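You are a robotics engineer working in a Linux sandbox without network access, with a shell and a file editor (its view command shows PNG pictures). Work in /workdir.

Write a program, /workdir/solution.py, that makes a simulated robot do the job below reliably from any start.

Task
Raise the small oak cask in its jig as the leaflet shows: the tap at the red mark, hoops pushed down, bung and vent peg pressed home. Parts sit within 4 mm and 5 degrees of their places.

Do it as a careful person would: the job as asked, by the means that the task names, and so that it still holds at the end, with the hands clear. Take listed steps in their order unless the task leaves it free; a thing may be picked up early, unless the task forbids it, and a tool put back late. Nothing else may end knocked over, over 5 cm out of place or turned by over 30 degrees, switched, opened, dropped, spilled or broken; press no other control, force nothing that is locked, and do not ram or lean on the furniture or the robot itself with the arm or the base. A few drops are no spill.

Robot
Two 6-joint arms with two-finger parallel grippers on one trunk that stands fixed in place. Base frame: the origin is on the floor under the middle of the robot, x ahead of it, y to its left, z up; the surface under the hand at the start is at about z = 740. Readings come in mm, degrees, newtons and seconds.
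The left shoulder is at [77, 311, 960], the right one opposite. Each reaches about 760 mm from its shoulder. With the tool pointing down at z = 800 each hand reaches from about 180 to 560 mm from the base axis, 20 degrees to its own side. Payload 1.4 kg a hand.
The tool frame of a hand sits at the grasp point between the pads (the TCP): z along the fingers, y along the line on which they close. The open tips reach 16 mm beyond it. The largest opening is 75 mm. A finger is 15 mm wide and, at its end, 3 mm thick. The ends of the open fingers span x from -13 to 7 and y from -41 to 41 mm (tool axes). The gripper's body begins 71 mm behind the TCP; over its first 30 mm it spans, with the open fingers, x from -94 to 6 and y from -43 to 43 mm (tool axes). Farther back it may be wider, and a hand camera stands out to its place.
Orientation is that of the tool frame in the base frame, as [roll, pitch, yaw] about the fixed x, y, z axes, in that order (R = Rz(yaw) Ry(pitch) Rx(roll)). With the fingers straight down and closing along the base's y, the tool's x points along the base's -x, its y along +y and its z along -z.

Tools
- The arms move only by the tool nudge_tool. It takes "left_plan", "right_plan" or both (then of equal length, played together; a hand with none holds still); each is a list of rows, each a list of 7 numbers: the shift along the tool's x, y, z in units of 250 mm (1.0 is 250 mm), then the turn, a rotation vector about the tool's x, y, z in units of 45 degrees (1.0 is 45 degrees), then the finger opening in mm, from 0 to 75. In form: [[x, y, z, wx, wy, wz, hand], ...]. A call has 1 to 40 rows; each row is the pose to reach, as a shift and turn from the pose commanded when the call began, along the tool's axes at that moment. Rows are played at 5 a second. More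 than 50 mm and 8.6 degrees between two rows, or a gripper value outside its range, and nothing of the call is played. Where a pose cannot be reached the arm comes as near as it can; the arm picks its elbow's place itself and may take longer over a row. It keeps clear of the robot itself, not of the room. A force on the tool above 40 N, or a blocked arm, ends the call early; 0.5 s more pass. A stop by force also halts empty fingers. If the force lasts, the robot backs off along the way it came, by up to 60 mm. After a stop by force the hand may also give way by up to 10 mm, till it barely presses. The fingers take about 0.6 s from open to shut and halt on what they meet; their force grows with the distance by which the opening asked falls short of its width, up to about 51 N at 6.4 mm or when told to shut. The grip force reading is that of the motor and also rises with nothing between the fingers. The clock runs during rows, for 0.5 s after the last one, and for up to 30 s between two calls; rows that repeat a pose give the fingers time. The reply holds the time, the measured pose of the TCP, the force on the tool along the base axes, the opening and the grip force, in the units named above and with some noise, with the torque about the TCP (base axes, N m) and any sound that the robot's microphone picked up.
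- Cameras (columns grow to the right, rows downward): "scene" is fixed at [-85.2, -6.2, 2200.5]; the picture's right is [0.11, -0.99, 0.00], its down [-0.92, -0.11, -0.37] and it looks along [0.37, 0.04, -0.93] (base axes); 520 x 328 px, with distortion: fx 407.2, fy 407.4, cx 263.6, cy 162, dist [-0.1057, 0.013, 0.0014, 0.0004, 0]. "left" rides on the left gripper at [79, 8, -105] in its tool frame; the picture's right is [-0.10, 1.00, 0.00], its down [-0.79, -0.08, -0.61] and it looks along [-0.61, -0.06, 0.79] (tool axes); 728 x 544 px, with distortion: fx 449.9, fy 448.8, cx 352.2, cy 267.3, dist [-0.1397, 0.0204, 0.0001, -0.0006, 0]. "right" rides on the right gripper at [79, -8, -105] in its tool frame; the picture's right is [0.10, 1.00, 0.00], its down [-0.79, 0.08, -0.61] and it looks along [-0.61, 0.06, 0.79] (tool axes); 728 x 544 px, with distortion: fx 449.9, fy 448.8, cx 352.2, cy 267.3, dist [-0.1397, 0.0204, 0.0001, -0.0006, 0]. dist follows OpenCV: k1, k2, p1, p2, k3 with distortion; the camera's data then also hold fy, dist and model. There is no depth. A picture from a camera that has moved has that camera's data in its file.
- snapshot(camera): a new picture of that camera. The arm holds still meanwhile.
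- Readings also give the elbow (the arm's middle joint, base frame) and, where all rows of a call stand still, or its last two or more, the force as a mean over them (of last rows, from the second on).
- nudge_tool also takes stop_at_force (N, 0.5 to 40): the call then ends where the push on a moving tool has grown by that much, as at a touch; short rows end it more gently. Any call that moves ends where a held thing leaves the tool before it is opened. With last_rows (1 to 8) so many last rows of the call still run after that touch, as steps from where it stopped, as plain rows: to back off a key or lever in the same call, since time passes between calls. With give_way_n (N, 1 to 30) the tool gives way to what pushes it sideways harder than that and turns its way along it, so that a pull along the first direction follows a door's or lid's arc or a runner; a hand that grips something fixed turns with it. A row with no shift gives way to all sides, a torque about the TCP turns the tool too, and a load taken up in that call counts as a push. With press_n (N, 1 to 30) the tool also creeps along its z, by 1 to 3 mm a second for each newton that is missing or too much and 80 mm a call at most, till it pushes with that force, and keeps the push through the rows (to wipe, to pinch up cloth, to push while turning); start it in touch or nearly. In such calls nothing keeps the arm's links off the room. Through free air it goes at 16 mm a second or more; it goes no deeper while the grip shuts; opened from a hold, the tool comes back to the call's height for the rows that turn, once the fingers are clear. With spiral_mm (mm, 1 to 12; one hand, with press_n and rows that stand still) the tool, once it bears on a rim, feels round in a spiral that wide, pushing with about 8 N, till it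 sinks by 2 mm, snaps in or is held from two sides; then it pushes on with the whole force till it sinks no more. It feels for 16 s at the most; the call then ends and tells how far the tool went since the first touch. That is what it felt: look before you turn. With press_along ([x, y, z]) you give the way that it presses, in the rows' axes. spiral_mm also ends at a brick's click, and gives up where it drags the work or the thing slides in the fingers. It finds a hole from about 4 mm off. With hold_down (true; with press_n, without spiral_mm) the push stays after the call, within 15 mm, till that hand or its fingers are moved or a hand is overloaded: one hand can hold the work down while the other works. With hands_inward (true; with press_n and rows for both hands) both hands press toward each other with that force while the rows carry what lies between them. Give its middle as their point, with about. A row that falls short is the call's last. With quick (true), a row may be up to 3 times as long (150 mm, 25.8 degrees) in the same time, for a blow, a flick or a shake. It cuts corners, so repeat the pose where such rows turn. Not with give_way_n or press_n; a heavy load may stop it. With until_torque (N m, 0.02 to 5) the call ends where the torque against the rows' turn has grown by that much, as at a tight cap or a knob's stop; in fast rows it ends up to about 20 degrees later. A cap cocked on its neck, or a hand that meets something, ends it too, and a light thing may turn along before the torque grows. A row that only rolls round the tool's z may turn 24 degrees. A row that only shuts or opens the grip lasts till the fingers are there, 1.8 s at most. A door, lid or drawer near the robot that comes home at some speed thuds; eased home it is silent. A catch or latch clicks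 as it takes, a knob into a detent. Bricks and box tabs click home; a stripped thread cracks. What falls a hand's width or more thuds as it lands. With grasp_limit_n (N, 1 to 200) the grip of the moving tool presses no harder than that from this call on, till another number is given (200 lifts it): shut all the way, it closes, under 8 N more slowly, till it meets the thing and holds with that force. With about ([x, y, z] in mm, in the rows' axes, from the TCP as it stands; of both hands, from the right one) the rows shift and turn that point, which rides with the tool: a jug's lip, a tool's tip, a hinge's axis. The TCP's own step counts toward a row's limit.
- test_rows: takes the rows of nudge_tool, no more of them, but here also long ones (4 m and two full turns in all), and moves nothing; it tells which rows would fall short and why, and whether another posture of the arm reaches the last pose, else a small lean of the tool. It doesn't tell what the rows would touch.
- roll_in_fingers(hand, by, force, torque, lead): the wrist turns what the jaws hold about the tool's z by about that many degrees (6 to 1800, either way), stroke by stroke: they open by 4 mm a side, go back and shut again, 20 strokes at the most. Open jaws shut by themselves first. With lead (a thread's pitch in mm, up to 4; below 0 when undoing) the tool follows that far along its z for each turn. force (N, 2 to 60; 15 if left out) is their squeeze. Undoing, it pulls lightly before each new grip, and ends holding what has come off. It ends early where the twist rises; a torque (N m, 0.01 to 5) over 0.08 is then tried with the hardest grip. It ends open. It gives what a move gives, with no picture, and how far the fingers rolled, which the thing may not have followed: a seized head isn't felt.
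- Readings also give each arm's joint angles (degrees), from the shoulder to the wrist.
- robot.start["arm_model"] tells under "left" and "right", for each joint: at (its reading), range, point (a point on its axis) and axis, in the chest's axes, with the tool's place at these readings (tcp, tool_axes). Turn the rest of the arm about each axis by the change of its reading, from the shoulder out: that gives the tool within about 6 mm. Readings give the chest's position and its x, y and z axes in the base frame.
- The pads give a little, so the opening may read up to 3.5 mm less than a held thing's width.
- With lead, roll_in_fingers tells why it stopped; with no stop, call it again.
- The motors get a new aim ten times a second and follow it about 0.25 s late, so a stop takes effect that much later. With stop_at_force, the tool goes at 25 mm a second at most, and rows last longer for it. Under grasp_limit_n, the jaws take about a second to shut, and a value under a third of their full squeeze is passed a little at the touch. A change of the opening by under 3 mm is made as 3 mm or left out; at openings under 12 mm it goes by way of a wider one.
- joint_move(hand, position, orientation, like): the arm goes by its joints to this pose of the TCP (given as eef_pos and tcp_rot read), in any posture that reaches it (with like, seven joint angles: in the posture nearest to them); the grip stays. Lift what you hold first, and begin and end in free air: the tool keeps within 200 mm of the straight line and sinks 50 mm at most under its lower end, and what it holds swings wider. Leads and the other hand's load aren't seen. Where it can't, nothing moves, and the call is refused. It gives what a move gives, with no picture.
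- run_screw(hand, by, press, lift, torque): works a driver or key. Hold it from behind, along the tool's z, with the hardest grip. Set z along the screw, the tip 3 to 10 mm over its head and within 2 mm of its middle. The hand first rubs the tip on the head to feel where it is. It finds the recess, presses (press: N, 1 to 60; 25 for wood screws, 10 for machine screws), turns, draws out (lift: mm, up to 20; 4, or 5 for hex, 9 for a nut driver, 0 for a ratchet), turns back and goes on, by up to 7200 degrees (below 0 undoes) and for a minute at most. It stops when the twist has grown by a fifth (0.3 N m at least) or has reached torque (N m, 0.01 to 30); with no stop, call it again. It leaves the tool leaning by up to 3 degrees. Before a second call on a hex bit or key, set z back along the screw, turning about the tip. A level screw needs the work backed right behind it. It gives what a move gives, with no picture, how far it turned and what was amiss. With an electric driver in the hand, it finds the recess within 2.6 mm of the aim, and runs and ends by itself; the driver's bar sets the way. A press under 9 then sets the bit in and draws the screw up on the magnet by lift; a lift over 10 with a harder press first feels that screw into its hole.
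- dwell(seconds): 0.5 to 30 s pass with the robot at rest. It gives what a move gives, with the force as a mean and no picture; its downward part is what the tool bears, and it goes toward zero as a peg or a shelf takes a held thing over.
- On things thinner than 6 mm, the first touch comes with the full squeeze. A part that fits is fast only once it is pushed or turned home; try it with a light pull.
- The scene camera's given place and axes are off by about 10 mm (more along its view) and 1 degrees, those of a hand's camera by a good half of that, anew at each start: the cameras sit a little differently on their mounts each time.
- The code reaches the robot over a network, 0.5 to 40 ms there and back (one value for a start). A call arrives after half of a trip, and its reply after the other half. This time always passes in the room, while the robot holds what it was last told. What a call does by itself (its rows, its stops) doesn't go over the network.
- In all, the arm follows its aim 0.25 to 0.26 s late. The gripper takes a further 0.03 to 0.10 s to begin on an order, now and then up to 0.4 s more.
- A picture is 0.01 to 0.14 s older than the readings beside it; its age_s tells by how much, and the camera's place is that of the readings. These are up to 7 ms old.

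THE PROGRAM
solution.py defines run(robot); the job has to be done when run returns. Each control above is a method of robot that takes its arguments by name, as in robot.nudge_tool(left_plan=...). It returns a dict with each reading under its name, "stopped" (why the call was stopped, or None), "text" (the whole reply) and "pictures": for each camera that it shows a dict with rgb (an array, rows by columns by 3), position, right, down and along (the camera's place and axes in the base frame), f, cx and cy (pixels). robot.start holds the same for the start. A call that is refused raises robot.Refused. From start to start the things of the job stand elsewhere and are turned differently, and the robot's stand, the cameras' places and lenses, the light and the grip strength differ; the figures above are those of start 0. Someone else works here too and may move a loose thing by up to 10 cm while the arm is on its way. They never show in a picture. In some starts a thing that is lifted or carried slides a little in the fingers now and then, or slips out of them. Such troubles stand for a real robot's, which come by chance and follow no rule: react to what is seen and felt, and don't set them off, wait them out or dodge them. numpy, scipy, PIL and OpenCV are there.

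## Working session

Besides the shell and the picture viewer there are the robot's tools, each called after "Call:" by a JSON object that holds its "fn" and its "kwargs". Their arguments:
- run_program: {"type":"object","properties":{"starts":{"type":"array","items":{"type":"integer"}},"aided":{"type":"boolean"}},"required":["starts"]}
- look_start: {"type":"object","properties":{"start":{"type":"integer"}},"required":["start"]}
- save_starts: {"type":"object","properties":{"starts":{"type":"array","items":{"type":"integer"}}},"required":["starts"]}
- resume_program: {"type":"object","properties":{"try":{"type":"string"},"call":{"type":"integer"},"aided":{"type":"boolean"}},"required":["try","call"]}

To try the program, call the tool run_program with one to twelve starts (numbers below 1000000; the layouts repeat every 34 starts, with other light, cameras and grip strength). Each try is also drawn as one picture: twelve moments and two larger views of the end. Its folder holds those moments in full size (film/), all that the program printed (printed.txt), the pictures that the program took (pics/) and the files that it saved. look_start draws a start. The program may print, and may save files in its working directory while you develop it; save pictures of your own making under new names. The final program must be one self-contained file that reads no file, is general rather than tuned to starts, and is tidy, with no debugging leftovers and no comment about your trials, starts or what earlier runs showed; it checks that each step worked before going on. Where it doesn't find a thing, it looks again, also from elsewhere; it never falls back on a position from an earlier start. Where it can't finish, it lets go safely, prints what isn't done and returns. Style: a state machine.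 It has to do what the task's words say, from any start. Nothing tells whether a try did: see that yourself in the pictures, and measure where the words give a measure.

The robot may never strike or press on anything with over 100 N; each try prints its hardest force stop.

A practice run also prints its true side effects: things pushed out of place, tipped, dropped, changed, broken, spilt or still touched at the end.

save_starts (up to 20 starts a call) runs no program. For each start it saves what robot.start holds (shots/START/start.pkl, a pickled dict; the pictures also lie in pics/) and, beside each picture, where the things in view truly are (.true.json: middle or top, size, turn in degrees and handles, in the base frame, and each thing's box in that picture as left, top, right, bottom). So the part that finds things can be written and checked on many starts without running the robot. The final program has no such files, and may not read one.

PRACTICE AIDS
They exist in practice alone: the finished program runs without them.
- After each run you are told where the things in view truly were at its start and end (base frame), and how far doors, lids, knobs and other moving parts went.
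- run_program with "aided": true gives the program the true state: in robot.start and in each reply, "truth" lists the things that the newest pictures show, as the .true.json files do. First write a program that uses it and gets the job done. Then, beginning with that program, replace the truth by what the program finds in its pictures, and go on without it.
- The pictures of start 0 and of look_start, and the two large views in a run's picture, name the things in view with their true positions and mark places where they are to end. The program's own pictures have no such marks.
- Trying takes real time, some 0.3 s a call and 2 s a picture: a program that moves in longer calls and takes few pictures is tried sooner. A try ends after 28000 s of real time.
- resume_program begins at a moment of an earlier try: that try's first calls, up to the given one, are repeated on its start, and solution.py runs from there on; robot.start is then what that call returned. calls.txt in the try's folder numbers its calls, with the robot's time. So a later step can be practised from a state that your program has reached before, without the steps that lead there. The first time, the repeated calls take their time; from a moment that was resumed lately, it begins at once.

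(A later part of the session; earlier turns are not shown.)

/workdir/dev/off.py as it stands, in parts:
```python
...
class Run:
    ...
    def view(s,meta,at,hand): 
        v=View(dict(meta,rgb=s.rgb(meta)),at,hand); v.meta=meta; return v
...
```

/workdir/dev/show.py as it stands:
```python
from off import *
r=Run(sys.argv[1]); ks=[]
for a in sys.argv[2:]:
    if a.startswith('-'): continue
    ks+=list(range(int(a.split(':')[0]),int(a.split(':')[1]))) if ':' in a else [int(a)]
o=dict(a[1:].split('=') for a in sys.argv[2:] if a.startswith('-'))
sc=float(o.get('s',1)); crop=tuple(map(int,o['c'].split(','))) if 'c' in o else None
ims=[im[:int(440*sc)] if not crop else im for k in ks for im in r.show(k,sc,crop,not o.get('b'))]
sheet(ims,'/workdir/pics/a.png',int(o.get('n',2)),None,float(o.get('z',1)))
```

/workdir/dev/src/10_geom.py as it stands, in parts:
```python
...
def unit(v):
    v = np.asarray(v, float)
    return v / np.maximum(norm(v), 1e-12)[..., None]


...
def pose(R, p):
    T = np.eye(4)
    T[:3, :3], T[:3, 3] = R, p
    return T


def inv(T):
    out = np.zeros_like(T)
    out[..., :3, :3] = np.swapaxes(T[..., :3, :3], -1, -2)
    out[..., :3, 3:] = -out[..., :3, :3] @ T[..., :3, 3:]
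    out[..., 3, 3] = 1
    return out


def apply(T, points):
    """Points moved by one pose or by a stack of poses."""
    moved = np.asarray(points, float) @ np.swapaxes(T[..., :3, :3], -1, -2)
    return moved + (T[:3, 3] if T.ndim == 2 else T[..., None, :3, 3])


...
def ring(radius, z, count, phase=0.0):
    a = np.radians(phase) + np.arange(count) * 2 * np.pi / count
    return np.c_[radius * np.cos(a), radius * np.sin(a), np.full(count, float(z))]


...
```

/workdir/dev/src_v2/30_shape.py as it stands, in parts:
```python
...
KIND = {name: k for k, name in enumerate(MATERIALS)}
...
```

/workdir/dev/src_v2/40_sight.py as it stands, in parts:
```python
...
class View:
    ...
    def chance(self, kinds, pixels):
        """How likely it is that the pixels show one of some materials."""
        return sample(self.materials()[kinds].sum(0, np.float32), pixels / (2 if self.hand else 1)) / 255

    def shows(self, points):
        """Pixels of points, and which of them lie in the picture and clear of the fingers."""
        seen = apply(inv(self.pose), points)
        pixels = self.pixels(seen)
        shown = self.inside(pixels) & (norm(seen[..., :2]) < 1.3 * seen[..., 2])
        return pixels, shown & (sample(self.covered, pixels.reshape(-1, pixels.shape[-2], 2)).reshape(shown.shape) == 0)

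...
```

```bash
cd /workdir/dev; cat > t21.py <<'EOF'
from off import *
np.set_printoptions(precision=2,suppress=True,linewidth=200)
for run in ('026_start14','031_start14'):
    r=Run(run); last=None
    for k,rec in enumerate(r.fits):
        meta,at,hand,sc=rec['views'][0]
        if meta['id']==last: continue
        last=meta['id']
        v=r.view(meta,rec['after'][0],hand); J=[b for b in rec['B'] if b[0]=='jig'][0][3]; out=[]
        for z,rad,kind in ((115,69.3,'copper'),(95,70,'copper'),(135,66,'copper'),(153,69.3,'copper'),(28,64.8,'iron'),(155,63,'iron')):
            pts=ring(rad,z,36); facing=(unit(apply(inv(J),v.pose[:3,3])-pts)*unit(pts*[1,1,0])).sum(1)>0.35
            px,ok=v.shows(apply(J,pts)); ok&=facing
            out.append('%d:%.2f'%(ok.sum(),v.chance([KIND[kind]],px[None])[0][ok].mean()) if ok.any() else '-')
        print(run[:3],meta['id'],out)
EOF
python t21.py; python show.py 031_start14 3 -s=1 -n=1
```

```text
026 578_left ['-', '-', '-', '1:0.42', '-', '3:0.00']
026 584_left ['-', '-', '1:0.00', '3:0.99', '-', '5:0.00']
026 590_left ['-', '-', '-', '-', '-', '-']
026 601_right ['-', '-', '-', '-', '-', '-']
026 606_left ['-', '-', '-', '-', '-', '-']
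026 616_right ['8:0.99', '8:0.00', '10:0.01', '10:0.00', '8:0.20', '10:0.00']
026 620_left ['-', '-', '3:0.24', '4:0.05', '-', '5:0.00']
026 630_right ['8:0.99', '8:0.00', '10:0.01', '10:0.01', '8:0.20', '10:0.00']
026 634_left ['-', '-', '-', '-', '-', '-']
026 645_right ['-', '-', '-', '-', '-', '-']
026 650_left ['-', '-', '-', '-', '-', '-']
026 660_right ['10:0.99', '10:0.02', '12:0.02', '12:0.01', '10:0.17', '12:0.00']
026 663_left ['-', '-', '-', '-', '-', '-']
026 673_right ['10:0.99', '10:0.01', '12:0.02', '12:0.02', '10:0.17', '12:0.00']
031 603_right ['9:0.00', '9:0.00', '11:0.00', '11:0.00', '9:0.10', '11:0.17']
031 606_right ['8:0.01', '-', '9:0.00', '9:0.03', '-', '10:0.03']
031 613_right ['11:0.00', '11:0.09', '11:0.00', '11:0.00', '11:0.00', '11:0.04']
031 617_left ['-', '-', '-', '-', '-', '-']
031 621_left ['-', '-', '-', '-', '-', '-']
031 632_right ['6:0.07', '5:0.00', '7:0.11', '7:0.02', '2:0.20', '8:0.00']
031 634_left ['-', '-', '-', '-', '-', '1:0.04']
031 632_right ['6:0.05', '6:0.00', '7:0.11', '7:0.03', '3:0.19', '8:0.00']
031 638_right ['6:0.06', '5:0.01', '7:0.12', '7:0.98', '2:0.15', '8:0.00']
031 640_left ['-', '-', '-', '1:0.00', '-', '2:0.05']
031 638_right ['6:0.03', '6:0.01', '7:0.33', '8:0.96', '3:0.14', '8:0.00']
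```

View /workdir/pics/a.png

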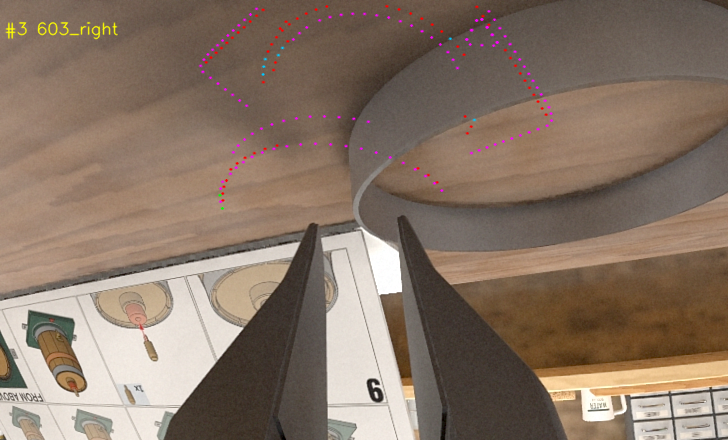

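```bash
cd /workdir/dev; ls; wc -l src/*.py; ls ../runs | tail -20
```

```text
ba1.py
ba2.py
ba3.py
ba4.py
bafinger.py
build.py
ck.py
core.py
dbg.py
dims.py
edge0.py
errm.py
errm2.py
exp1.py
exp10.py
exp11.py
exp12.py
exp13.py
exp14.py
exp15.py
exp2.py
exp3.py
exp4.py
exp5.py
exp6.py
exp7.py
exp8.py
exp9.py
f1.py
f2.py
f3.py
fake.py
jigs.pkl
lay.py
lg.sh
lib0.py
off.py
shapes0.py
sheet.py
show.py
src
src_v1
src_v2
surv.py
t1.py
t10.py
t11.py
t12.py
t13.py
t14.py
t15.py
t16.py
t17.py
t18.py
t19.py
t2.py
t20.py
t21.py
t3.py
t4.py
t5.py
t6.py
t7.py
t8.py
t9.py
tc1.pkl
tc2.pkl
tc3.pkl
top.py
vis0.py
world.py
   119 src/10_geom.py
   144 src/20_kin.py
   154 src/30_shape.py
    23 src/35_parts.py
    40 src/36_parts.py
   297 src/40_sight.py
   304 src/50_arm.py
   165 src/60_cell.py
   122 src/65_find.py
    63 src/67_survey.py
   113 src/70_grasp.py
   117 src/75_plan.py
   197 src/80_handle.py
    84 src/85_steps.py
    98 src/87_top.py
  2040 total
022_start1
022_start13
022_start14
022_start2
022_start5
022_start9
023_start0
024_start0
024_start1
024_start13
024_start14
024_start2
024_start9
025_start14
026_start14
027_start14
028_start14
029_start9
030_start14
031_start14
```

```bash
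cd /workdir/dev; cat src/10_geom.py src/20_kin.py src/30_shape.py
```

```text
"""Raises the oak cask in its jig.

Lengths are mm and angles degrees unless a name says otherwise; poses are 4x4 matrices.
The file has five layers: geometry, arm models, shapes and vision, motion, and the job's state machine.
"""
import itertools
from contextlib import contextmanager, suppress
from functools import lru_cache
from types import SimpleNamespace

import cv2
import numpy as np
from scipy import ndimage
from scipy.sparse.csgraph import dijkstra
from scipy.spatial import ConvexHull
from scipy.spatial.distance import cdist
from scipy.spatial.transform import Rotation

HANDS = ("left", "right")
TABLE = 740.0
UP = np.array([0.0, 0.0, 1.0])


class Trouble(Exception):
    """A step did not go as intended; the state machine decides what to do about it."""


# ---------------------------------------------------------------- geometry

def norm(v):
    return np.linalg.norm(v, axis=-1)


def unit(v):
    v = np.asarray(v, float)
    return v / np.maximum(norm(v), 1e-12)[..., None]


def wrap(angle, period=360.0):
    return (angle + period / 2) % period - period / 2


def shift(x, y, z):
    x, y, z = np.broadcast_arrays(x, y, z)
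    T = np.zeros(x.shape + (4, 4)) + np.eye(4)
    T[..., 0, 3], T[..., 1, 3], T[..., 2, 3] = x, y, z
    return T


def turn(axis, angle):
    """Rotation about the x, y or z axis (0, 1, 2); the angle may be an array."""
    angle = np.radians(angle)
    i, j = (axis + 1) % 3, (axis + 2) % 3
    T = np.zeros(np.shape(angle) + (4, 4)) + np.eye(4)
    T[..., i, i] = T[..., j, j] = np.cos(angle)
    T[..., j, i] = np.sin(angle)
    T[..., i, j] = -np.sin(angle)
    return T


def pose(R, p):
    T = np.eye(4)
    T[:3, :3], T[:3, 3] = R, p
    return T


def inv(T):
    out = np.zeros_like(T)
    out[..., :3, :3] = np.swapaxes(T[..., :3, :3], -1, -2)
    out[..., :3, 3:] = -out[..., :3, :3] @ T[..., :3, 3:]
    out[..., 3, 3] = 1
    return out


def apply(T, points):
    """Points moved by one pose or by a stack of poses."""
    moved = np.asarray(points, float) @ np.swapaxes(T[..., :3, :3], -1, -2)
    return moved + (T[:3, 3] if T.ndim == 2 else T[..., None, :3, 3])


def twist(x):
    """Pose from a shift and a rotation vector (six numbers, or rows of six)."""
    x = np.asarray(x, float)
    T = shift(x[..., 0], x[..., 1], x[..., 2])
    T[..., :3, :3] = Rotation.from_rotvec(np.radians(x[..., 3:])).as_matrix()
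    return T


def untwist(T):
    return np.concatenate([T[..., :3, 3], np.degrees(Rotation.from_matrix(T[..., :3, :3]).as_rotvec())], -1)


def between(A, B, steps):
    """Poses on the straight way from A (left out) to B."""
    return A @ twist(np.arange(1, steps + 1)[:, None] / steps * untwist(inv(A) @ B))


def heading(v):
    return np.degrees(np.arctan2(v[..., 1], v[..., 0]))


def tilt(T):
    return np.degrees(np.arccos(np.clip(T[..., 2, 2], -1, 1)))


def on_table(x, y, yaw=0.0, z=0.0):
    return shift(x, y, TABLE + z) @ turn(2, yaw)


def ring(radius, z, count, phase=0.0):
    a = np.radians(phase) + np.arange(count) * 2 * np.pi / count
    return np.c_[radius * np.cos(a), radius * np.sin(a), np.full(count, float(z))]


def grid(*axes):
    return [g.ravel() for g in np.meshgrid(*[np.asarray(a, float) for a in axes], indexing="ij")]


DOWN = turn(1, 180.0)


# ---------------------------------------------------------------- arm models

class Kinematics:
    """One arm as its readings see it. Joints: base, shoulder, elbow, wrist pitch, wrist yaw, roll."""

    def __init__(self, start, hand):
        model = start["arm_model"][hand]
        real = [0, 1, 3, 4, 5, 6]
        point = np.array(model["point"])[real] + start["chest position"]
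        axis = unit(np.array(model["axis"])[real])
        tool = pose(np.array(model["tool_axes"]).T, np.add(model["tcp"], start["chest position"]))
        wrist = point[5] + axis[5] * ((point[4] - point[5]) @ axis[5])
        self.base = np.r_[point[0, :2], point[1, 2]]
        self.offset = norm(point[1] - self.base)
        self.links = norm(np.diff([point[1], point[2], point[3], wrist], axis=0))
        self.wrist = apply(inv(tool), wrist)
        self.limits = np.array([[-170.0, 170.0]] * 6)
        q = self.solve(tool)[0]
        sense = np.sign((self.forward(q)[2] * axis).sum(1))[:, None]
        travel = np.array(model["range"])[real] - np.array(model["at"])[real, None]
        self.limits = np.sort(q[:, None] + sense * travel, axis=1)

    def forward(self, q):
        """Tool pose, and a point and an axis for each joint; q may hold many postures."""
        q = np.asarray(q, float)
        T = shift(*self.base) @ turn(2, q[..., 0])
        frames = [T]
        for k, step in enumerate([(self.offset, 0, 0), (0, 0, self.links[0]), (0, 0, self.links[1])]):
            T = T @ shift(*step) @ turn(1, q[..., k + 1])
            frames.append(T)
        T = T @ shift(0, 0, self.links[2]) @ turn(0, q[..., 4])
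        frames += [T, T]
        points = np.stack([F[..., :3, 3] for F in frames], -2)
        axes = np.stack([F[..., :3, k] for F, k in zip(frames, (2, 1, 1, 1, 0, 2))], -2)
        return T @ turn(2, q[..., 5]) @ shift(*-self.wrist), points, axes

    def tool(self, q):
        return self.forward(q)[0]

    def jacobian(self, q):
        """Tool velocity (mm) and turn (rad) for one radian of each joint."""
        T, points, axes = self.forward(q)
        return np.r_[np.cross(axes, T[:3, 3] - points).T, axes.T]

    def solve(self, T):
        """Joint angles for tool poses, and how many degrees they keep from the nearest limit."""
        d = T[..., :3, :3] @ self.wrist + T[..., :3, 3] - self.base
        base = heading(d)
        R = turn(2, -base) @ T
        pitch = np.degrees(np.arctan2(R[..., 0, 2], R[..., 2, 2])) % 360
        yaw = -np.degrees(np.arcsin(np.clip(R[..., 1, 2], -1, 1)))
        roll = np.degrees(np.arctan2(R[..., 1, 0], R[..., 1, 1]))
        upper, fore, hand = self.links
        out = norm(d[..., :2]) - self.offset - hand * np.sin(np.radians(pitch))
        up = d[..., 2] - hand * np.cos(np.radians(pitch))
        cosine = (out ** 2 + up ** 2 - upper ** 2 - fore ** 2) / (2 * upper * fore)
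        elbow = np.arccos(np.clip(cosine, -1, 1))
        shoulder = np.arctan2(out, up) - np.arctan2(fore * np.sin(elbow), upper + fore * np.cos(elbow))
        shoulder, elbow = np.degrees(shoulder), np.degrees(elbow)
        q = np.stack([base, shoulder, elbow, pitch - shoulder - elbow, yaw, roll], -1)
        room = np.minimum(self.room(q), np.where(cosine < 1, elbow - 12, -12 - 100 * (cosine - 1)))
        return q, room

    def room(self, q):
        return np.minimum(q - self.limits[:, 0], self.limits[:, 1] - q).min(-1)


def nominal_mount(hand):
    """The hand camera's place in the tool frame as it is meant to be."""
    side = 1 if hand == "left" else -1
    axes = np.c_[[-0.0975 * side, 0.9952, 0], [-0.7873, -0.0771 * side, -0.6122], [-0.6093, -0.0597 * side, 0.7907]]
    return pose(Rotation.from_matrix(axes).as_matrix(), [79.2, 7.8 * side, -105.0])


class Calibration:
    """Where the tool and its camera truly are for given readings.

    The unknowns are joint offsets, the camera's mount, the arm's base and the sag of four joints
    under the weight of the hand. They are found from sightings of the fingers and of the jig.
    """

    MEAN = np.r_[np.zeros(18), 0.0, 0.0, 0.45, 0.3]
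    SIGMA = np.r_[1, 1.5, 1.5, 1.5, 1.5, 2, 3.3, 3.3, 6.5, 0.33, 0.33, 0.33, 6, 6, 6, 1.2, 1.2, 1.2, 0.25, 0.25, 0.4, 0.4]

    def __init__(self, kinematics, hand):
        self.kinematics, self.nominal = kinematics, nominal_mount(hand)
        self.values, self.sightings, self.mounts = self.MEAN.copy(), [], []
        self.covariance = np.diag(self.SIGMA ** 2)

    def mount(self, values=None):
        return self.nominal @ twist((self.values if values is None else values)[..., 6:12])

    def _base(self, values):
        return shift(*self.kinematics.base) @ twist(values[..., 12:18]) @ shift(*-self.kinematics.base)

    def _bend(self, q, values):
        T, points, axes = self.kinematics.forward(q)
        mass = T[..., :3, :3] @ [-40.0, 0.0, -120.0] + T[..., :3, 3]
        torque = -0.011 * np.cross(axes, mass[..., None, :] - points)[..., 2]
        zero = 0 * values[..., :1]
        return values[..., :6] + torque * np.concatenate([zero, values[..., 18:], zero], -1)

    def tool(self, q, values=None):
        values = self.values if values is None else values
        return self._base(values) @ self.kinematics.tool(q + self._bend(q, values))

    def solve(self, T):
        """Readings at which the tool is at T, and how many degrees they keep from the nearest limit."""
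        true, room = self.kinematics.solve(inv(self._base(self.values)) @ T)
        q = true - self._bend(true - self._bend(true, self.values), self.values)
        return q, np.minimum(self.kinematics.room(q), np.minimum(room + 4, q[..., 2] - 12))

    def doubt(self, q):
        """One sigma of the camera's pose at q, in the camera's frame."""
        trials = self.values + np.linalg.cholesky(self.covariance).T
        return np.sqrt((untwist(inv(self.tool(q) @ self.mount()) @ self.tool(q, trials) @ self.mount(trials)) ** 2).sum(0))

    def update(self, jig, jig_sigma):
        """Refits the unknowns, with the jig free to move on the table by jig_sigma; returns the jig's pose."""
        sigma = np.r_[self.SIGMA, jig_sigma]
        state = np.r_[(self.values - self.MEAN) / self.SIGMA, 0, 0, 0]
        for _ in range(6):
            trials = (state + np.r_[np.zeros((1, 25)), 1e-4 * np.eye(25)]) * sigma
            values = trials[:, :22] + self.MEAN
            jigs = jig @ shift(trials[:, 22], trials[:, 23], 0) @ turn(2, trials[:, 24])
            errors = [(untwist(inv(seen) @ self.mount(values)), weight) for seen, weight in self.mounts]
            errors += [(untwist(inv(jigs @ seen) @ self.tool(q, values) @ self.mount(values)), weight)
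                       for q, seen, weight in self.sightings]
            errors = [error @ weight for error, weight in errors]
            errors = np.hstack([np.zeros((26, 0))] + [error / (1 + (error[0] ** 2).sum() / 20) ** 0.5 for error in errors])
            J = (errors[1:] - errors[0]).T * 1e4
            covariance = np.linalg.inv(J.T @ J + np.eye(25))
            state = state - covariance @ (J.T @ errors[0] + state)
        self.values = self.MEAN + state[:22] * self.SIGMA
        self.covariance = covariance[:22, :22] * np.outer(self.SIGMA, self.SIGMA)
        self.misfit = np.sqrt((errors[0].reshape(-1, 6) ** 2).mean(1))
        x, y, yaw = state[22:] * jig_sigma
        return jig @ shift(x, y, 0) @ turn(2, yaw)


def weight_of(covariance, floor):
    return np.linalg.cholesky(np.linalg.inv(covariance + np.diag(np.square(floor))))


# ---------------------------------------------------------------- shapes

# Log colour of an upright face against the table top: lightness, red over green, green over blue.
MATERIALS = {
    "table": (-0.4, 0, 0), "jig": (-0.25, -0.53, -0.12), "mark": (-0.15, 0.96, -0.03), "lid": (0.18, 0.03, 0.22),
    "pine": (0.18, -0.03, 0.12), "oak": (0.08, 0.1, 0.32), "brass": (-0.35, 0.0, 0.62), "iron": (-0.15, -0.16, -0.17),
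    "copper": (-0.5, 0.36, 0.42), "rubber": (-0.12, 0.68, 0.31), "hand": (-0.45, -0.19, -0.19), "unknown": (0.7, -0.25, -0.2),
}
KIND = {name: k for k, name in enumerate(MATERIALS)}
TO_TONES = np.array([[1 / 3, 1, 0], [1 / 3, -1, 1], [1 / 3, 0, -1]])
TONES = np.array(list(MATERIALS.values()))
COLOURS = TONES @ np.linalg.inv(TO_TONES)
TOP_LIGHT = 0.4
WOODS = [KIND["lid"], KIND["pine"]]


class Shape:
    """A rigid thing made of convex blocks and of tubes along z. It serves sight and collision alike."""

    def __init__(self, spacing=7.0):
        self.spacing = spacing
        self.planes, self.kinds, self.tubes = np.zeros((0, 16, 4)), [], []
        self.edges = np.zeros((0, 4, 3))
        self.corners = np.zeros((0, 3))

    def _cover(self, points):
        self.corners = np.r_[self.corners, points]
        low, high = self.corners.min(0), self.corners.max(0)
        self.middle, self.half = (low + high) / 2, (high - low) / 2

    def line(self, a, b, left=UP, right=-UP):
        """An edge from a to b between faces with the given normals."""
        count = int(norm(b - a) / self.spacing + 0.7)
        points = a + (b - a) * (np.arange(count)[:, None] + 0.5) / max(count, 1)
        rows = np.stack(np.broadcast_arrays(points, unit(b - a), left, right), 1)
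        self.edges = np.r_[self.edges, rows]

    def block(self, corners, material, edges=True):
        corners = np.asarray(corners, float)
        hull = ConvexHull(corners)
        faces = hull.equations
        same = np.abs(faces[:, None] - faces).max(-1) < 1e-4
        first = np.unique(same.argmax(1))
        self.planes = np.r_[self.planes, faces[np.resize(first, 16)][None]]
        self.kinds.append(KIND[material])
        self._cover(corners)
        for i, k in itertools.product(range(len(faces) if edges else 0), range(3)):
            j = hull.neighbors[i, k]
            if i < j and not same[i, j]:
                self.line(*corners[np.delete(hull.simplices[i], k)], faces[i, :3], faces[j, :3])
        return self

    def prism(self, outline, z0, z1, material, edges=True):
        return self.block([(p[0], p[1], z) for p in outline for z in (z0, z1)], material, edges)

    def box(self, x0, x1, y0, y1, z0, z1, material, edges=True):
        return self.prism([(x0, y0), (x1, y0), (x1, y1), (x0, y1)], z0, z1, material, edges)

    def tube(self, inner, outer, z0, z1, material):
        self.tubes.append((inner, outer, z0, z1, KIND[material]))
        for (radius, side), (z, lid) in itertools.product(((outer, 1), (inner, -1)), ((z1, 1), (z0, -1))):
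            if radius:
                out = ring(1, 0, max(12, int(2 * np.pi * radius / self.spacing)), 1.0)
                rows = np.broadcast_arrays(out * radius + UP * z, np.cross(UP, out), out * side, UP * lid)
                self.edges = np.r_[self.edges, np.stack(rows, 1)]
        self._cover(np.r_[ring(outer, z0, 24), ring(outer, z1, 24)])
        return self

    @lru_cache(None)
    def skin(self):
        """Some seventy points spread over the edges."""
        points = self.edges[:, 0]
        chosen, far = [0], np.full(len(points), np.inf)
        while len(chosen) < min(70, len(points)):
            far = np.minimum(far, norm(points - points[chosen[-1]]))
            chosen.append(far.argmax())
        return points[chosen]

    def outline(self, eye):
        """Points and directions of the edges that can show from the eye."""
        point, along, left, right = self.edges.transpose(1, 0, 2)
        a, b = [((eye - point) * face).sum(1) > 0 for face in (left, right)]
        keep = (a != b) | (a & ((left * right).sum(1) < 0.8))
        points, directions = [point[keep]], [along[keep]]
        for _, outer, z0, z1, _ in self.tubes:
            if norm(eye[:2]) > 1.5 * outer:
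                half = np.arccos(outer / norm(eye[:2]))
                count = int((z1 - z0) / self.spacing + 0.7)
                a, z = grid(np.radians(heading(eye)) + [-half, half], z0 + (z1 - z0) * (np.arange(count) + 0.5) / max(count, 1))
                points.append(np.c_[outer * np.cos(a), outer * np.sin(a), z])
                directions.append(np.tile(UP, (len(z), 1)))
        return np.concatenate(points), np.concatenate(directions)

    def cast(self, eye, rays):
        """Depth, material and surface normal where rays from the eye first meet the shape."""
        depth, kind, normal = np.full(len(rays), np.inf), np.zeros(len(rays), int), np.zeros((len(rays), 3))
        rays = np.where(np.abs(rays) < 1e-9, 1e-9, rays)
        ends = (self.middle - eye + np.multiply.outer([-1, 1], self.half)[:, None]) / rays
        near = np.flatnonzero(np.maximum(ends.min(0).max(1), 0) < ends.max(0).min(1))
        rays = rays[near]

        def note(t, material, facing):
            closer = (t > 0) & (t < depth[near])
            at = near[closer]
            depth[at], kind[at], normal[at] = t[closer], material, facing[closer]

        for planes, material in zip(self.planes, self.kinds) if len(near) else ():
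            rate = rays @ planes[:, :3].T
            t = -(planes[:, :3] @ eye + planes[:, 3]) / np.where(np.abs(rate) < 1e-12, 1e-12, rate)
            entry = np.where(rate < 0, t, -np.inf)
            first = entry.max(1)
            note(np.where(first < np.where(rate < 0, np.inf, t).min(1), first, -1), material, planes[entry.argmax(1), :3])
        for inner, outer, z0, z1, material in self.tubes if len(near) else ():
            flat = (rays[:, :2] ** 2).sum(1)
            mid = -(rays[:, :2] @ eye[:2]) / flat
            miss = ((eye[:2] + rays[:, :2] * mid[:, None]) ** 2).sum(1)
            wide, narrow = [np.sqrt(np.maximum(r * r - miss, 0) / flat) for r in (outer, inner)]
            lids = np.sort((np.array([z0, z1]) - eye[2]) / rays[:, 2:], axis=1)
            for a, b, side in ((mid - wide, mid - narrow, 1), (mid + narrow, mid + wide, -1)):
                t = np.maximum(a, lids[:, 0])
                wall = side * unit((eye + rays * t[:, None]) * [1, 1, 0])
                facing = np.where((t > a)[:, None], -np.sign(rays[:, 2:]) * UP, wall)
                note(np.where(t < np.minimum(b, lids[:, 1]), t, -1), material, facing)
        return depth, kind, normal

    def distance(self, points, radii):
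        """Gap between spheres and the shape; never overestimated."""
        beyond = np.abs(points - self.middle) - self.half
        gap = norm(np.maximum(beyond, 0)) - radii
        near = np.flatnonzero(gap < 25)
        if len(near):
            p = points[near]
            parts = [np.full(len(p), np.inf)]
            if len(self.planes):
                parts.append((np.tensordot(p, self.planes[..., :3], (1, 2)) + self.planes[..., 3]).max(2).min(1))
            for inner, outer, z0, z1, _ in self.tubes:
                r = norm(p[:, :2])
                side = np.maximum(r - outer, inner - r if inner else -outer)
                height = np.maximum(p[:, 2] - z1, z0 - p[:, 2])
                parts.append(np.hypot(np.maximum(side, 0), np.maximum(height, 0)) + np.minimum(np.maximum(side, height), 0))
            exact = np.min(parts, 0) - radii[near]
            gap[near] = np.where(beyond[near].max(1) > 0, np.maximum(exact, gap[near]), exact)
        return gap


class Body:
    """A shape at a pose in the room. Its stand is the rack, tray or jig that it sits in, if any."""

    stand = None

    def __init__(self, name, shape, at, stand=None):
        self.name, self.shape, self.pose, self.stand = name, shape, at, stand
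```

```bash
cd /workdir/dev; cat src/35*.py src/36*.py src/40_sight.py
```

```text
FINGER_FRONT = np.array([[6.3, 1.6, 15.8], [6.4, 4.06, 5.0], [6.7, 7.0, -12.9], [6.0, 18.3, -37.5], [8.0, 23.7, -57.0]])
FINGER_BACK = np.array([[-3.9, -0.3, 15.8], [-14.15, -0.3, 5.0], [-30.0, 0.6, -12.9], [-46.5, 0.8, -37.5], [-80.0, 0.6, -57.0]])


@lru_cache(60)
def hand_shape(width):
    """The gripper in its tool frame at an opening; only the finger edges that are known well are marked."""
    shape = Shape(3.0)
    for side in (1, -1):
        front, back = [(line + [0, width / 2, 0]) * [1, side, 1] for line in (FINGER_FRONT, FINGER_BACK)]
        inner, outer = front.copy(), back.copy()
        inner[:, 1] = side * width / 2
        outer[:, 1] += side * np.array([1.9, 3.5, 4.5, 8.0, 20.0])
        for k in range(4):
            shape.block(np.concatenate([line[k:k + 2] for line in (front, back, inner, outer)]), "hand", False)
            shape.line(front[k], front[k + 1])
            if k < 3 and width > 45:
                shape.line(back[k], back[k + 1])
        shape.line(front[0], inner[0] - [0, side * 0.2, 0])
    shape.box(-96, 8, -45, 45, -86, -57, "unknown", False)
    return shape.box(-80, -10, -35, 35, -240, -86, "unknown", False)


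def stave_shape(tap):
    """A stave in the cask's frame: it stands on z = 0 with its round face toward +x."""
    shape, half = Shape(4.5), np.radians(17.85)

    def section(z, outer):
        a = np.linspace(-half, half, 7)
        return np.r_[np.c_[outer * np.cos(a), outer * np.sin(a), np.full(7, z)],
                     [(52.8, side * 52.8 * np.tan(half), z) for side in (1, -1)]]

    for run in STAVE_RUNS:
        for lower, upper in zip(run, run[1:]):
            shape.block(np.r_[section(*lower), section(*upper)], "oak")
    angles = np.linspace(-half, half, 5)
    for pair in zip(angles, angles[1:]):
        shape.block([(r * np.cos(a), r * np.sin(a), z) for a in pair for r, z in STAVE_RIM], "oak")
    for box in TAP if tap else ():
        shape.box(*box, "brass", False)
    return shape


STAVE_RUNS = [[(0, 62.4), (20.5, 62.4)], [(20.5, 64), (42, 68.1), (62, 70.1), (91.8, 70.1)],
              [(91.8, 67.6), (107, 67.2), (130, 65)], [(130, 62.5), (142, 62.3)]]
STAVE_RIM = [(62.3, 142), (62, 146), (60.6, 150), (57, 150), (56.5, 142)]
TAP = [(66, 97, -7.5, 7.5, 34, 50), (83, 93, -4.5, 4.5, 27, 36), (84, 92, -15, 15, 50, 59)]
STAVE, TAP_STAVE = stave_shape(False), stave_shape(True)
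JIG = (Shape().box(-95, 90, -90, 90, 0, 14, "jig").tube(68.3, 75.3, 13, 22, "jig")
       .prism(ring(55.4, 0, 10, 18), 13, 28, "jig").prism([(-93.7, -12.3), (-93.7, 12.3), (-76.5, 0)], 14.7, 15, "mark"))
IRON = Shape().tube(62.7, 64.85, 0, 20, "iron")
COPPER = Shape().tube(67.8, 69.3, 0, 16, "copper")
BOTTOM = Shape().prism(ring(55.3, 0, 10), 0, 8.3, "lid").box(-40, 40, -8, 8, 1, 22, "lid")
HEAD = Shape(6.0).tube(10.3, 55.7, 0, 8, "lid").tube(10.3, 18.8, 1, 21, "lid")
BUNG = Shape(3.0).tube(4.1, 14.6, 13, 28, "rubber").tube(4.1, 10, 0, 13.5, "rubber")
PEG = Shape(2.5).tube(0, 6, 13, 36.5, "pine").tube(0, 4, 0, 13.5, "pine")
RACK = Shape().box(-135.5, 135.5, -27, 37.1, 0, 26.2, "pine")
TRAY = Shape(5.0).box(-50, 50, -22, 22, 0, 19.4, "pine")
SOCKETS = [shift(52 * k, 1, 6) @ turn(2, -90) @ turn(1, 1.0) @ shift(-61, 0, 0) for k in range(-2, 3)]
TRAY_SEATS = {"bung": shift(-25.5, 0, 7), "peg": shift(24, 0, 7)}
WEIGHTS = {STAVE: 0.45, TAP_STAVE: 0.6, IRON: 1.2, COPPER: 0.85, BOTTOM: 0.55, HEAD: 0.55, BUNG: 0.1, PEG: 0.0}


# ---------------------------------------------------------------- sight

class View:
    """One picture, and the pose of the camera that took it."""

    def __init__(self, picture, at, hand=None):
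        self.rgb = picture["rgb"]
        self.pose, self.hand = at, hand
        self.focal = np.array([picture["f"], picture.get("fy", picture["f"])], np.float32)
        self.centre = np.array([picture["cx"], picture["cy"]], np.float32)
        self.lens = [float(k) for k in picture.get("dist", [0] * 5)]
        self.size = np.array([self.rgb.shape[1], self.rgb.shape[0] * (0.79 if hand else 1)])
        self.covered = np.zeros(self.rgb.shape[:2], np.uint8)

    @lru_cache(4)
    def light(self):
        """The picture in linear light, and its logarithm."""
        linear = cv2.GaussianBlur(cv2.LUT(self.rgb, np.float32(np.linspace(0, 1, 256) ** 2.2)), (0, 0), 0.7)
        return linear, cv2.log(255 * cv2.pow(linear, 1 / 2.2) + 8)

    def cover(self, hand):
        """Marks the pixels that the fingers hide."""
        for corners in hand.shape.corners[:64].reshape(8, 8, 3):
            cv2.fillConvexPoly(self.covered, cv2.convexHull(self.project(apply(hand.pose, corners)).astype(np.int32)), 1)
        self.covered = cv2.dilate(self.covered, np.ones((9, 9), np.uint8))

    def pixels(self, points):
        """Where points given in the camera's frame appear."""
        depth = np.maximum(points[..., 2], 1.0)
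        x, y = points[..., 0] / depth, points[..., 1] / depth
        r = np.minimum(x * x + y * y, 2.0)
        k1, k2, p1, p2, k3 = self.lens
        gain = 1 + r * (k1 + r * (k2 + r * k3))
        bent = [x * gain + 2 * p1 * x * y + p2 * (r + 2 * x * x), y * gain + p1 * (r + 2 * y * y) + 2 * p2 * x * y]
        return np.stack(bent, -1) * self.focal + self.centre

    def project(self, points):
        return self.pixels(apply(inv(self.pose), points))

    def inside(self, pixels, border=5):
        return ((pixels > border) & (pixels < self.size - border)).all(-1)

    @lru_cache(32)
    def materials(self):
        """How likely each material is at each pixel (0 to 255); a hand camera's picture is halved for this."""
        tones = self.light()[1] @ TO_TONES.astype(np.float32)
        pixels, shown = self.shows(np.stack(grid(np.arange(230, 740, 9), np.arange(-480, 560, 9), [TABLE]), -1))
        bare = sample(tones, pixels[None, shown if shown.sum() > 50 else slice(None)])[0]
        common = np.median(bare, 0)
        for _ in range(3):
            common = np.median(bare[np.argsort(norm((bare - common) * [0.2, 1, 1]))[:len(bare) // 2]], 0)
        tones = (cv2.pyrDown(tones) if self.hand else tones) - common
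        odds = []
        for kind, tone in enumerate(np.float32(TONES)):
            away = tones - tone
            away[..., 0] -= np.clip(away[..., 0], 0.2 * (kind == KIND["table"]), TOP_LIGHT)
            odds.append(cv2.pow(1 + (away * away) @ np.float32([0.2, 0.055, 0.07]) ** -2 / 6, -5))
        return np.uint8(255 * np.array(odds) / (sum(odds) + 0.003))

    def chance(self, kinds, pixels):
        """How likely it is that the pixels show one of some materials."""
        return sample(self.materials()[kinds].sum(0, np.float32), pixels / (2 if self.hand else 1)) / 255

    def shows(self, points):
        """Pixels of points, and which of them lie in the picture and clear of the fingers."""
        seen = apply(inv(self.pose), points)
        pixels = self.pixels(seen)
        shown = self.inside(pixels) & (norm(seen[..., :2]) < 1.3 * seen[..., 2])
        return pixels, shown & (sample(self.covered, pixels.reshape(-1, pixels.shape[-2], 2)).reshape(shown.shape) == 0)

    @lru_cache(3)
    def slopes(self, blur):
        """Steps of log colour to the right and downward, at a scale of so many pixels."""
        soft = cv2.GaussianBlur(self.light()[1], (0, 0), blur)
        return [cv2.Sobel(soft, -1, dx, 1 - dx, ksize=1, scale=1.25 * np.hypot(blur, 1.5)) for dx in (1, 0)]


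def sample(image, pixels):
    pixels = np.ascontiguousarray(pixels, np.float32)
    return cv2.remap(image, pixels, None, cv2.INTER_LINEAR, borderMode=cv2.BORDER_REPLICATE)


def cast(scene, eye, rays):
    """Depth, material and normal of what each ray meets first, the table included."""
    depth = np.where(rays[:, 2] < -1e-3, (TABLE - eye[2]) / np.minimum(rays[:, 2], -1e-3), 1e4)
    beyond = (np.abs(eye[:2] + rays[:, :2] * depth[:, None] - [510, 80]) > [370, 580]).any(1)
    kind, normal = np.where(beyond, KIND["unknown"], KIND["table"]), np.tile(UP, (len(rays), 1))
    for body in scene:
        R = body.pose[:3, :3]
        t, material, facing = body.shape.cast(apply(inv(body.pose), eye), rays @ R)
        closer = t < depth
        depth[closer], kind[closer], normal[closer] = t[closer], material[closer], facing[closer] @ R.T
    return depth, kind, normal


def expect(view, body, scene, most=420):
    """The edges of a body that should show in a view, each with the colour step to look for."""
    to_camera = inv(view.pose) @ body.pose
    points, along = body.shape.outline(inv(to_camera)[:3, 3])
    seen, along = apply(to_camera, points), along @ to_camera[:3, :3].T
    across = np.cross(unit(seen), along)
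    keep = np.flatnonzero((seen[:, 2] > 40) & view.inside(view.pixels(seen)) & (norm(across) > 0.25))
    keep = keep[np.linspace(0, len(keep) - 1, min(len(keep), 2 * most)).astype(int)]
    points, seen, along, across = points[keep], seen[keep], along[keep], unit(across[keep])
    reach = norm(seen)
    probes = unit(seen) + np.multiply.outer(np.array([0.4, -0.4, 2.2, -2.2]) / view.focal[0], across)
    depth, kind, normal = cast(scene, view.pose[:3, 3], unit(probes).reshape(-1, 3) @ view.pose[:3, :3].T)
    depth, kind, normal = depth.reshape(4, -1), kind.reshape(4, -1), normal.reshape(4, -1, 3)
    shown = np.abs(np.minimum(depth[0], depth[1]) - reach) < 2.5
    differs = (kind[0] != kind[1]) | (np.abs(depth[0] - depth[1]) > 4) | ((normal[0] * normal[1]).sum(1) < 0.8)
    vague = kind == KIND["unknown"]
    clean = (kind[:2] == kind[2:]).all(0) & (depth > reach + np.where(vague, 25, -12)).all(0)
    colour = COLOURS[kind] + TOP_LIGHT * normal[..., 2:]
    step = (colour[0] + colour[2] - colour[1] - colour[3]) / 2
    light = step.mean(1, keepdims=True)
    probe = unit((step - light) / 0.08 ** 2 + light / 0.33 ** 2)
    signed = ((kind[0] != kind[1]) | (np.abs(light[:, 0]) > 0.17)) & ~vague.any(0)
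    probe[~signed] = unit([1, 1, 1])
    pixels = view.pixels(seen)
    tangent = unit(view.pixels(seen + along) - pixels)
    normal = np.c_[-tangent[:, 1], tangent[:, 0]]
    normal *= np.sign(((view.pixels(seen + across) - pixels) * normal).sum(1))[:, None]
    keep = np.flatnonzero(shown & differs & clean)
    keep = keep[np.linspace(0, len(keep) - 1, min(len(keep), most)).astype(int)]
    return SimpleNamespace(
        view=view, body=body, points=points[keep], pixels=pixels[keep], normal=normal[keep], probe=probe[keep],
        size=np.clip((step * probe).sum(1) * signed, 0.25, 0.6)[keep], signed=signed[keep], firm=(kind[0] != kind[1])[keep])


def measure(edges, reach):
    """Adds to expected edges the four likeliest offsets (pixels along their normals) and their strengths."""
    count = len(edges.points)
    steps = np.arange(-reach - 1, reach + 2)
    tangent = edges.normal[:, ::-1] * [-1, 1]
    at = (edges.pixels[:, None, None] + edges.normal[:, None, None] * steps[:, None, None]
          + tangent[:, None, None] * np.linspace(-2.4, 2.4, 5)[:, None]).reshape(count, -1, 2)
    linear, log = [sample(image, at).reshape(count, -1, 5, 3).mean(2) for image in edges.view.light()]
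    response = ((log[:, 2:] - log[:, :-2]) * edges.probe[:, None]).sum(2) / (0.3 * edges.size[:, None])
    response = np.where(edges.signed[:, None], response, np.abs(response))
    peak = np.where((response == ndimage.maximum_filter1d(response, 3, axis=1)) & (response > 0.3), response, 0)
    peak[:, [0, -1]] = 0
    rows, best = np.arange(count)[:, None], np.argsort(-peak, axis=1)[:, :4]
    edges.strength = np.minimum(peak[rows, best], 1) ** 1.5 * np.where(edges.firm, 1, 0.6)[:, None]
    best = np.clip(best, 2, 2 * reach - 2)
    change = (linear[:, 2:] - linear[:, :-2]) / (linear.mean(1, keepdims=True) + 1e-3)
    curve = np.stack([(change[rows, best + k] * change[rows, best]).sum(2) for k in range(-2, 3)], -1)
    top = curve[..., 1:4].argmax(-1) + 1
    a, b, c = [np.take_along_axis(curve, (top + k)[..., None], -1)[..., 0] for k in (-1, 0, 1)]
    edges.offset = best + top - 2 - reach + np.clip(0.5 * (c - a) / np.maximum(2 * b - a - c, 1e-9), -0.7, 0.7)
    return edges


class Loose:
    """Lets the pose of a body or a view vary: by so many mm and degrees (one sigma) in a pivot frame."""

    def __init__(self, thing, sigma, pivot=np.eye(4), riders=()):
        self.thing, self.sigma = thing, np.asarray(sigma, float)
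        self.frame = thing.pose @ pivot
        self.seats = {item: inv(self.frame) @ item.pose for item in (thing, *riders)}
        self.state, self.covariance = np.zeros(6), np.eye(6)

    def poses(self, item, states):
        return self.frame @ twist(states * self.sigma) @ self.seats[item]

    def set(self, state):
        self.state = state
        for item in self.seats:
            item.pose = self.poses(item, state)

    def moves(self, edges):
        return edges.view in self.seats or edges.body in self.seats

    def pixels(self, edges, states):
        camera, body = [self.poses(item, states) if item in self.seats else item.pose for item in (edges.view, edges.body)]
        return edges.view.pixels(apply(inv(camera) @ body, edges.points))


def thin(edges, count):
    """The firmest edges, at most so many."""
    order = np.flatnonzero(edges.firm if edges.firm.sum() > 25 else np.ones_like(edges.firm))
    order = order[np.linspace(0, len(order) - 1, min(len(order), count)).astype(int)]
    return SimpleNamespace(**{k: v[order] if isinstance(v, np.ndarray) else v for k, v in vars(edges).items()})


def agreement(edges, pixels, blur):
    """How well the picture shows the expected steps at each set of pixels, summed over the edges."""
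    right, down = [sample(slope, pixels) for slope in edges.view.slopes(blur)]
    response = ((right * edges.normal[:, :1] + down * edges.normal[:, 1:]) * edges.probe).sum(-1) / edges.size
    response = np.where(edges.signed, response, 0.5 * np.abs(response))
    return (np.clip(response, -0.2, 0.8) * edges.view.inside(pixels, 2)).sum(-1)


def search(loose, expected):
    """Coarse step: draws poses from the prior and closes in on those that suit the pictures best."""
    expected = [thin(e, max(30, 130 // len(expected))) for e in expected]
    rng = np.random.default_rng(0)
    states = np.r_[[loose.state], rng.normal(size=(2500, 6)) * 1.2]
    for blur, spread in ((5.0, 0.3), (3.0, 0.15), (2.0, 0.07), (1.5, 0.0)):
        score = sum(agreement(e, loose.pixels(e, states), blur) for e in expected) - 0.25 * (states ** 2).sum(1)
        best = states[np.argsort(-score)[:30]]
        states = np.r_[best, best[(rng.random(1200) ** 2 * 30).astype(int)] + spread * rng.normal(size=(1200, 6))]
    loose.set(best[0])


def shares(residual, strength, scale):
    weight = strength * np.exp(-0.5 * (residual / scale) ** 2)
    return weight / (weight.sum(1, keepdims=True) + 0.12)


def fit(views, bodies, scene, loose, coarse=()):
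    """Moves the loose things until the edges of the bodies lie on the edges in the pictures.

    scene(view) lists all that the view may show. Returns for each body the share of its edges against other
    materials that were found, their number, and the share found of the fainter edges within it.
    """
    def expected(wanted=lambda view, body: True):
        pairs = [(view, body) for view in views for body in bodies if wanted(view, body)]
        return [e for e in (expect(view, body, scene(view)) for view, body in pairs) if len(e.points) > 3]

    for k, item in enumerate(coarse):
        unsure = [thing for later in coarse[k + 1:] for thing in later.seats]
        edges = expected(lambda view, body: (body in item.seats) != (view in item.seats) and body not in unsure)
        if edges:
            search(item, edges)
    nudges = np.r_[np.zeros((1, 6)), 1e-3 * np.eye(6)]
    size = 6 * len(loose)
    for reach, scales in ((11, (5, 4, 3, 2.5)), (6, (2, 1.5, 1.2, 1.2, 1.2))):
        marks = [measure(e, reach) for e in expected()]
        for scale in scales:
            A, b = np.eye(size), -np.concatenate([np.zeros(0)] + [item.state for item in loose])
            for e in marks:
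                J = np.zeros((len(e.points), size))
                for k, item in enumerate(loose):
                    if item.moves(e):
                        moved = item.pixels(e, item.state + nudges)
                        J[:, 6 * k:6 * k + 6] = 1e3 * ((moved[1:] - moved[0]) * e.normal).sum(-1).T
                now = ((e.view.project(apply(e.body.pose, e.points)) - e.pixels) * e.normal).sum(1)
                residual = e.offset - now[:, None]
                e.found = shares(residual, e.strength, scale)
                weight = e.found / (0.8 * scale ** 2)
                A += (J.T * weight.sum(1)) @ J
                b += J.T @ (weight * residual).sum(1)
            covariance = np.linalg.inv(A)
            for k, item in enumerate(loose):
                part = slice(6 * k, 6 * k + 6)
                item.set(item.state + (1.3 if scale > 1.2 else 1) * covariance[part] @ b)
                item.covariance = covariance[part, part] * np.outer(item.sigma, item.sigma)
    result = {}
    for body in bodies:
        found, firm = np.hstack([np.zeros((2, 0))] + [[e.found.sum(1), e.firm] for e in marks if e.body is body])
        share, faint, overall = [(found * part).sum() / (0.88 * part.sum() + 2) for part in (firm, 1 - firm, 1 + 0 * firm)]
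        result[body] = SimpleNamespace(share=share, faint=faint, overall=overall, count=int(firm.sum()))
    return result


def mosaic(views, x, y, z, kinds):
    """Maps at height z of how likely some materials are, and of how well each place was seen."""
    points = np.stack(grid(x, y, [TABLE + z]), -1).reshape(len(x), len(y), 3)
    likely, weight = np.zeros((len(kinds), len(x), len(y))), np.full((len(x), len(y)), 1e-3)
    for view in views:
        pixels, shown = view.shows(points)
        steep = shown * unit(view.pose[:3, 3] - points)[..., 2] ** 3
        likely += [steep * view.chance(WOODS if kind in WOODS else [kind], pixels) for kind in kinds]
        weight += steep
    return np.float32(likely / weight), weight


def candidates(views, shape, yaws, middle, reach, count, z=0.0, step=2.5):
    """The likeliest poses of a shape that stands upright at height z, from the colours in the views."""
    x, y = [np.arange(c - r, c + r, step) for c, r in zip(middle, reach)]
    height = 2 * shape.half[2]
    kinds = sorted({*shape.kinds, *(tube[4] for tube in shape.tubes)} - {KIND["unknown"]})
    likely, weight = mosaic(views, x, y, z + shape.middle[2] + 0.1 * height, kinds + [KIND["oak"]])
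    hidden = np.float32(np.where(weight < 0.01, 0.35, 0.5 * likely[-1]))
    size = int((norm(shape.half[:2]) + 0.5 * height + 14) / step)
    down = np.stack(grid(*[np.arange(-size, size + 1) * step] * 2, [-1e4]), -1)
    scores = []
    for yaw in yaws:
        depth, kind, _ = [a.reshape(2 * size + 1, -1) for a in shape.cast(UP * 1e4, unit(apply(turn(2, -yaw), down)))]
        solid = np.isfinite(depth)
        gap = ndimage.distance_transform_edt(~solid) * step
        around = np.minimum(gap / (0.5 * height), 1) * (gap < 0.5 * height + 12)
        score = 0
        for material, alike in zip(kinds, likely):
            on = solid & (kind == material)
            inside, outside = [cv2.filter2D(image, -1, np.float32(part / max(part.sum(), 1)), borderType=cv2.BORDER_CONSTANT)
                               for image, part in ((alike + hidden, on), (alike, around))]
            score = score + (inside - outside) * (1 if on.sum() > 0.1 * solid.sum() else 0.3)
        scores.append(score)
    scores, found = np.array(scores), []
    while len(found) < count and scores.max() > 0.12:
        k, i, j = np.unravel_index(scores.argmax(), scores.shape)
        found.append((on_table(x[i], y[j], yaws[k], z), scores[k, i, j]))
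        scores[:, np.hypot(x[:, None] - x[i], y - y[j]) < max(12, 0.6 * shape.half[:2].min())] = 0
    return found
```

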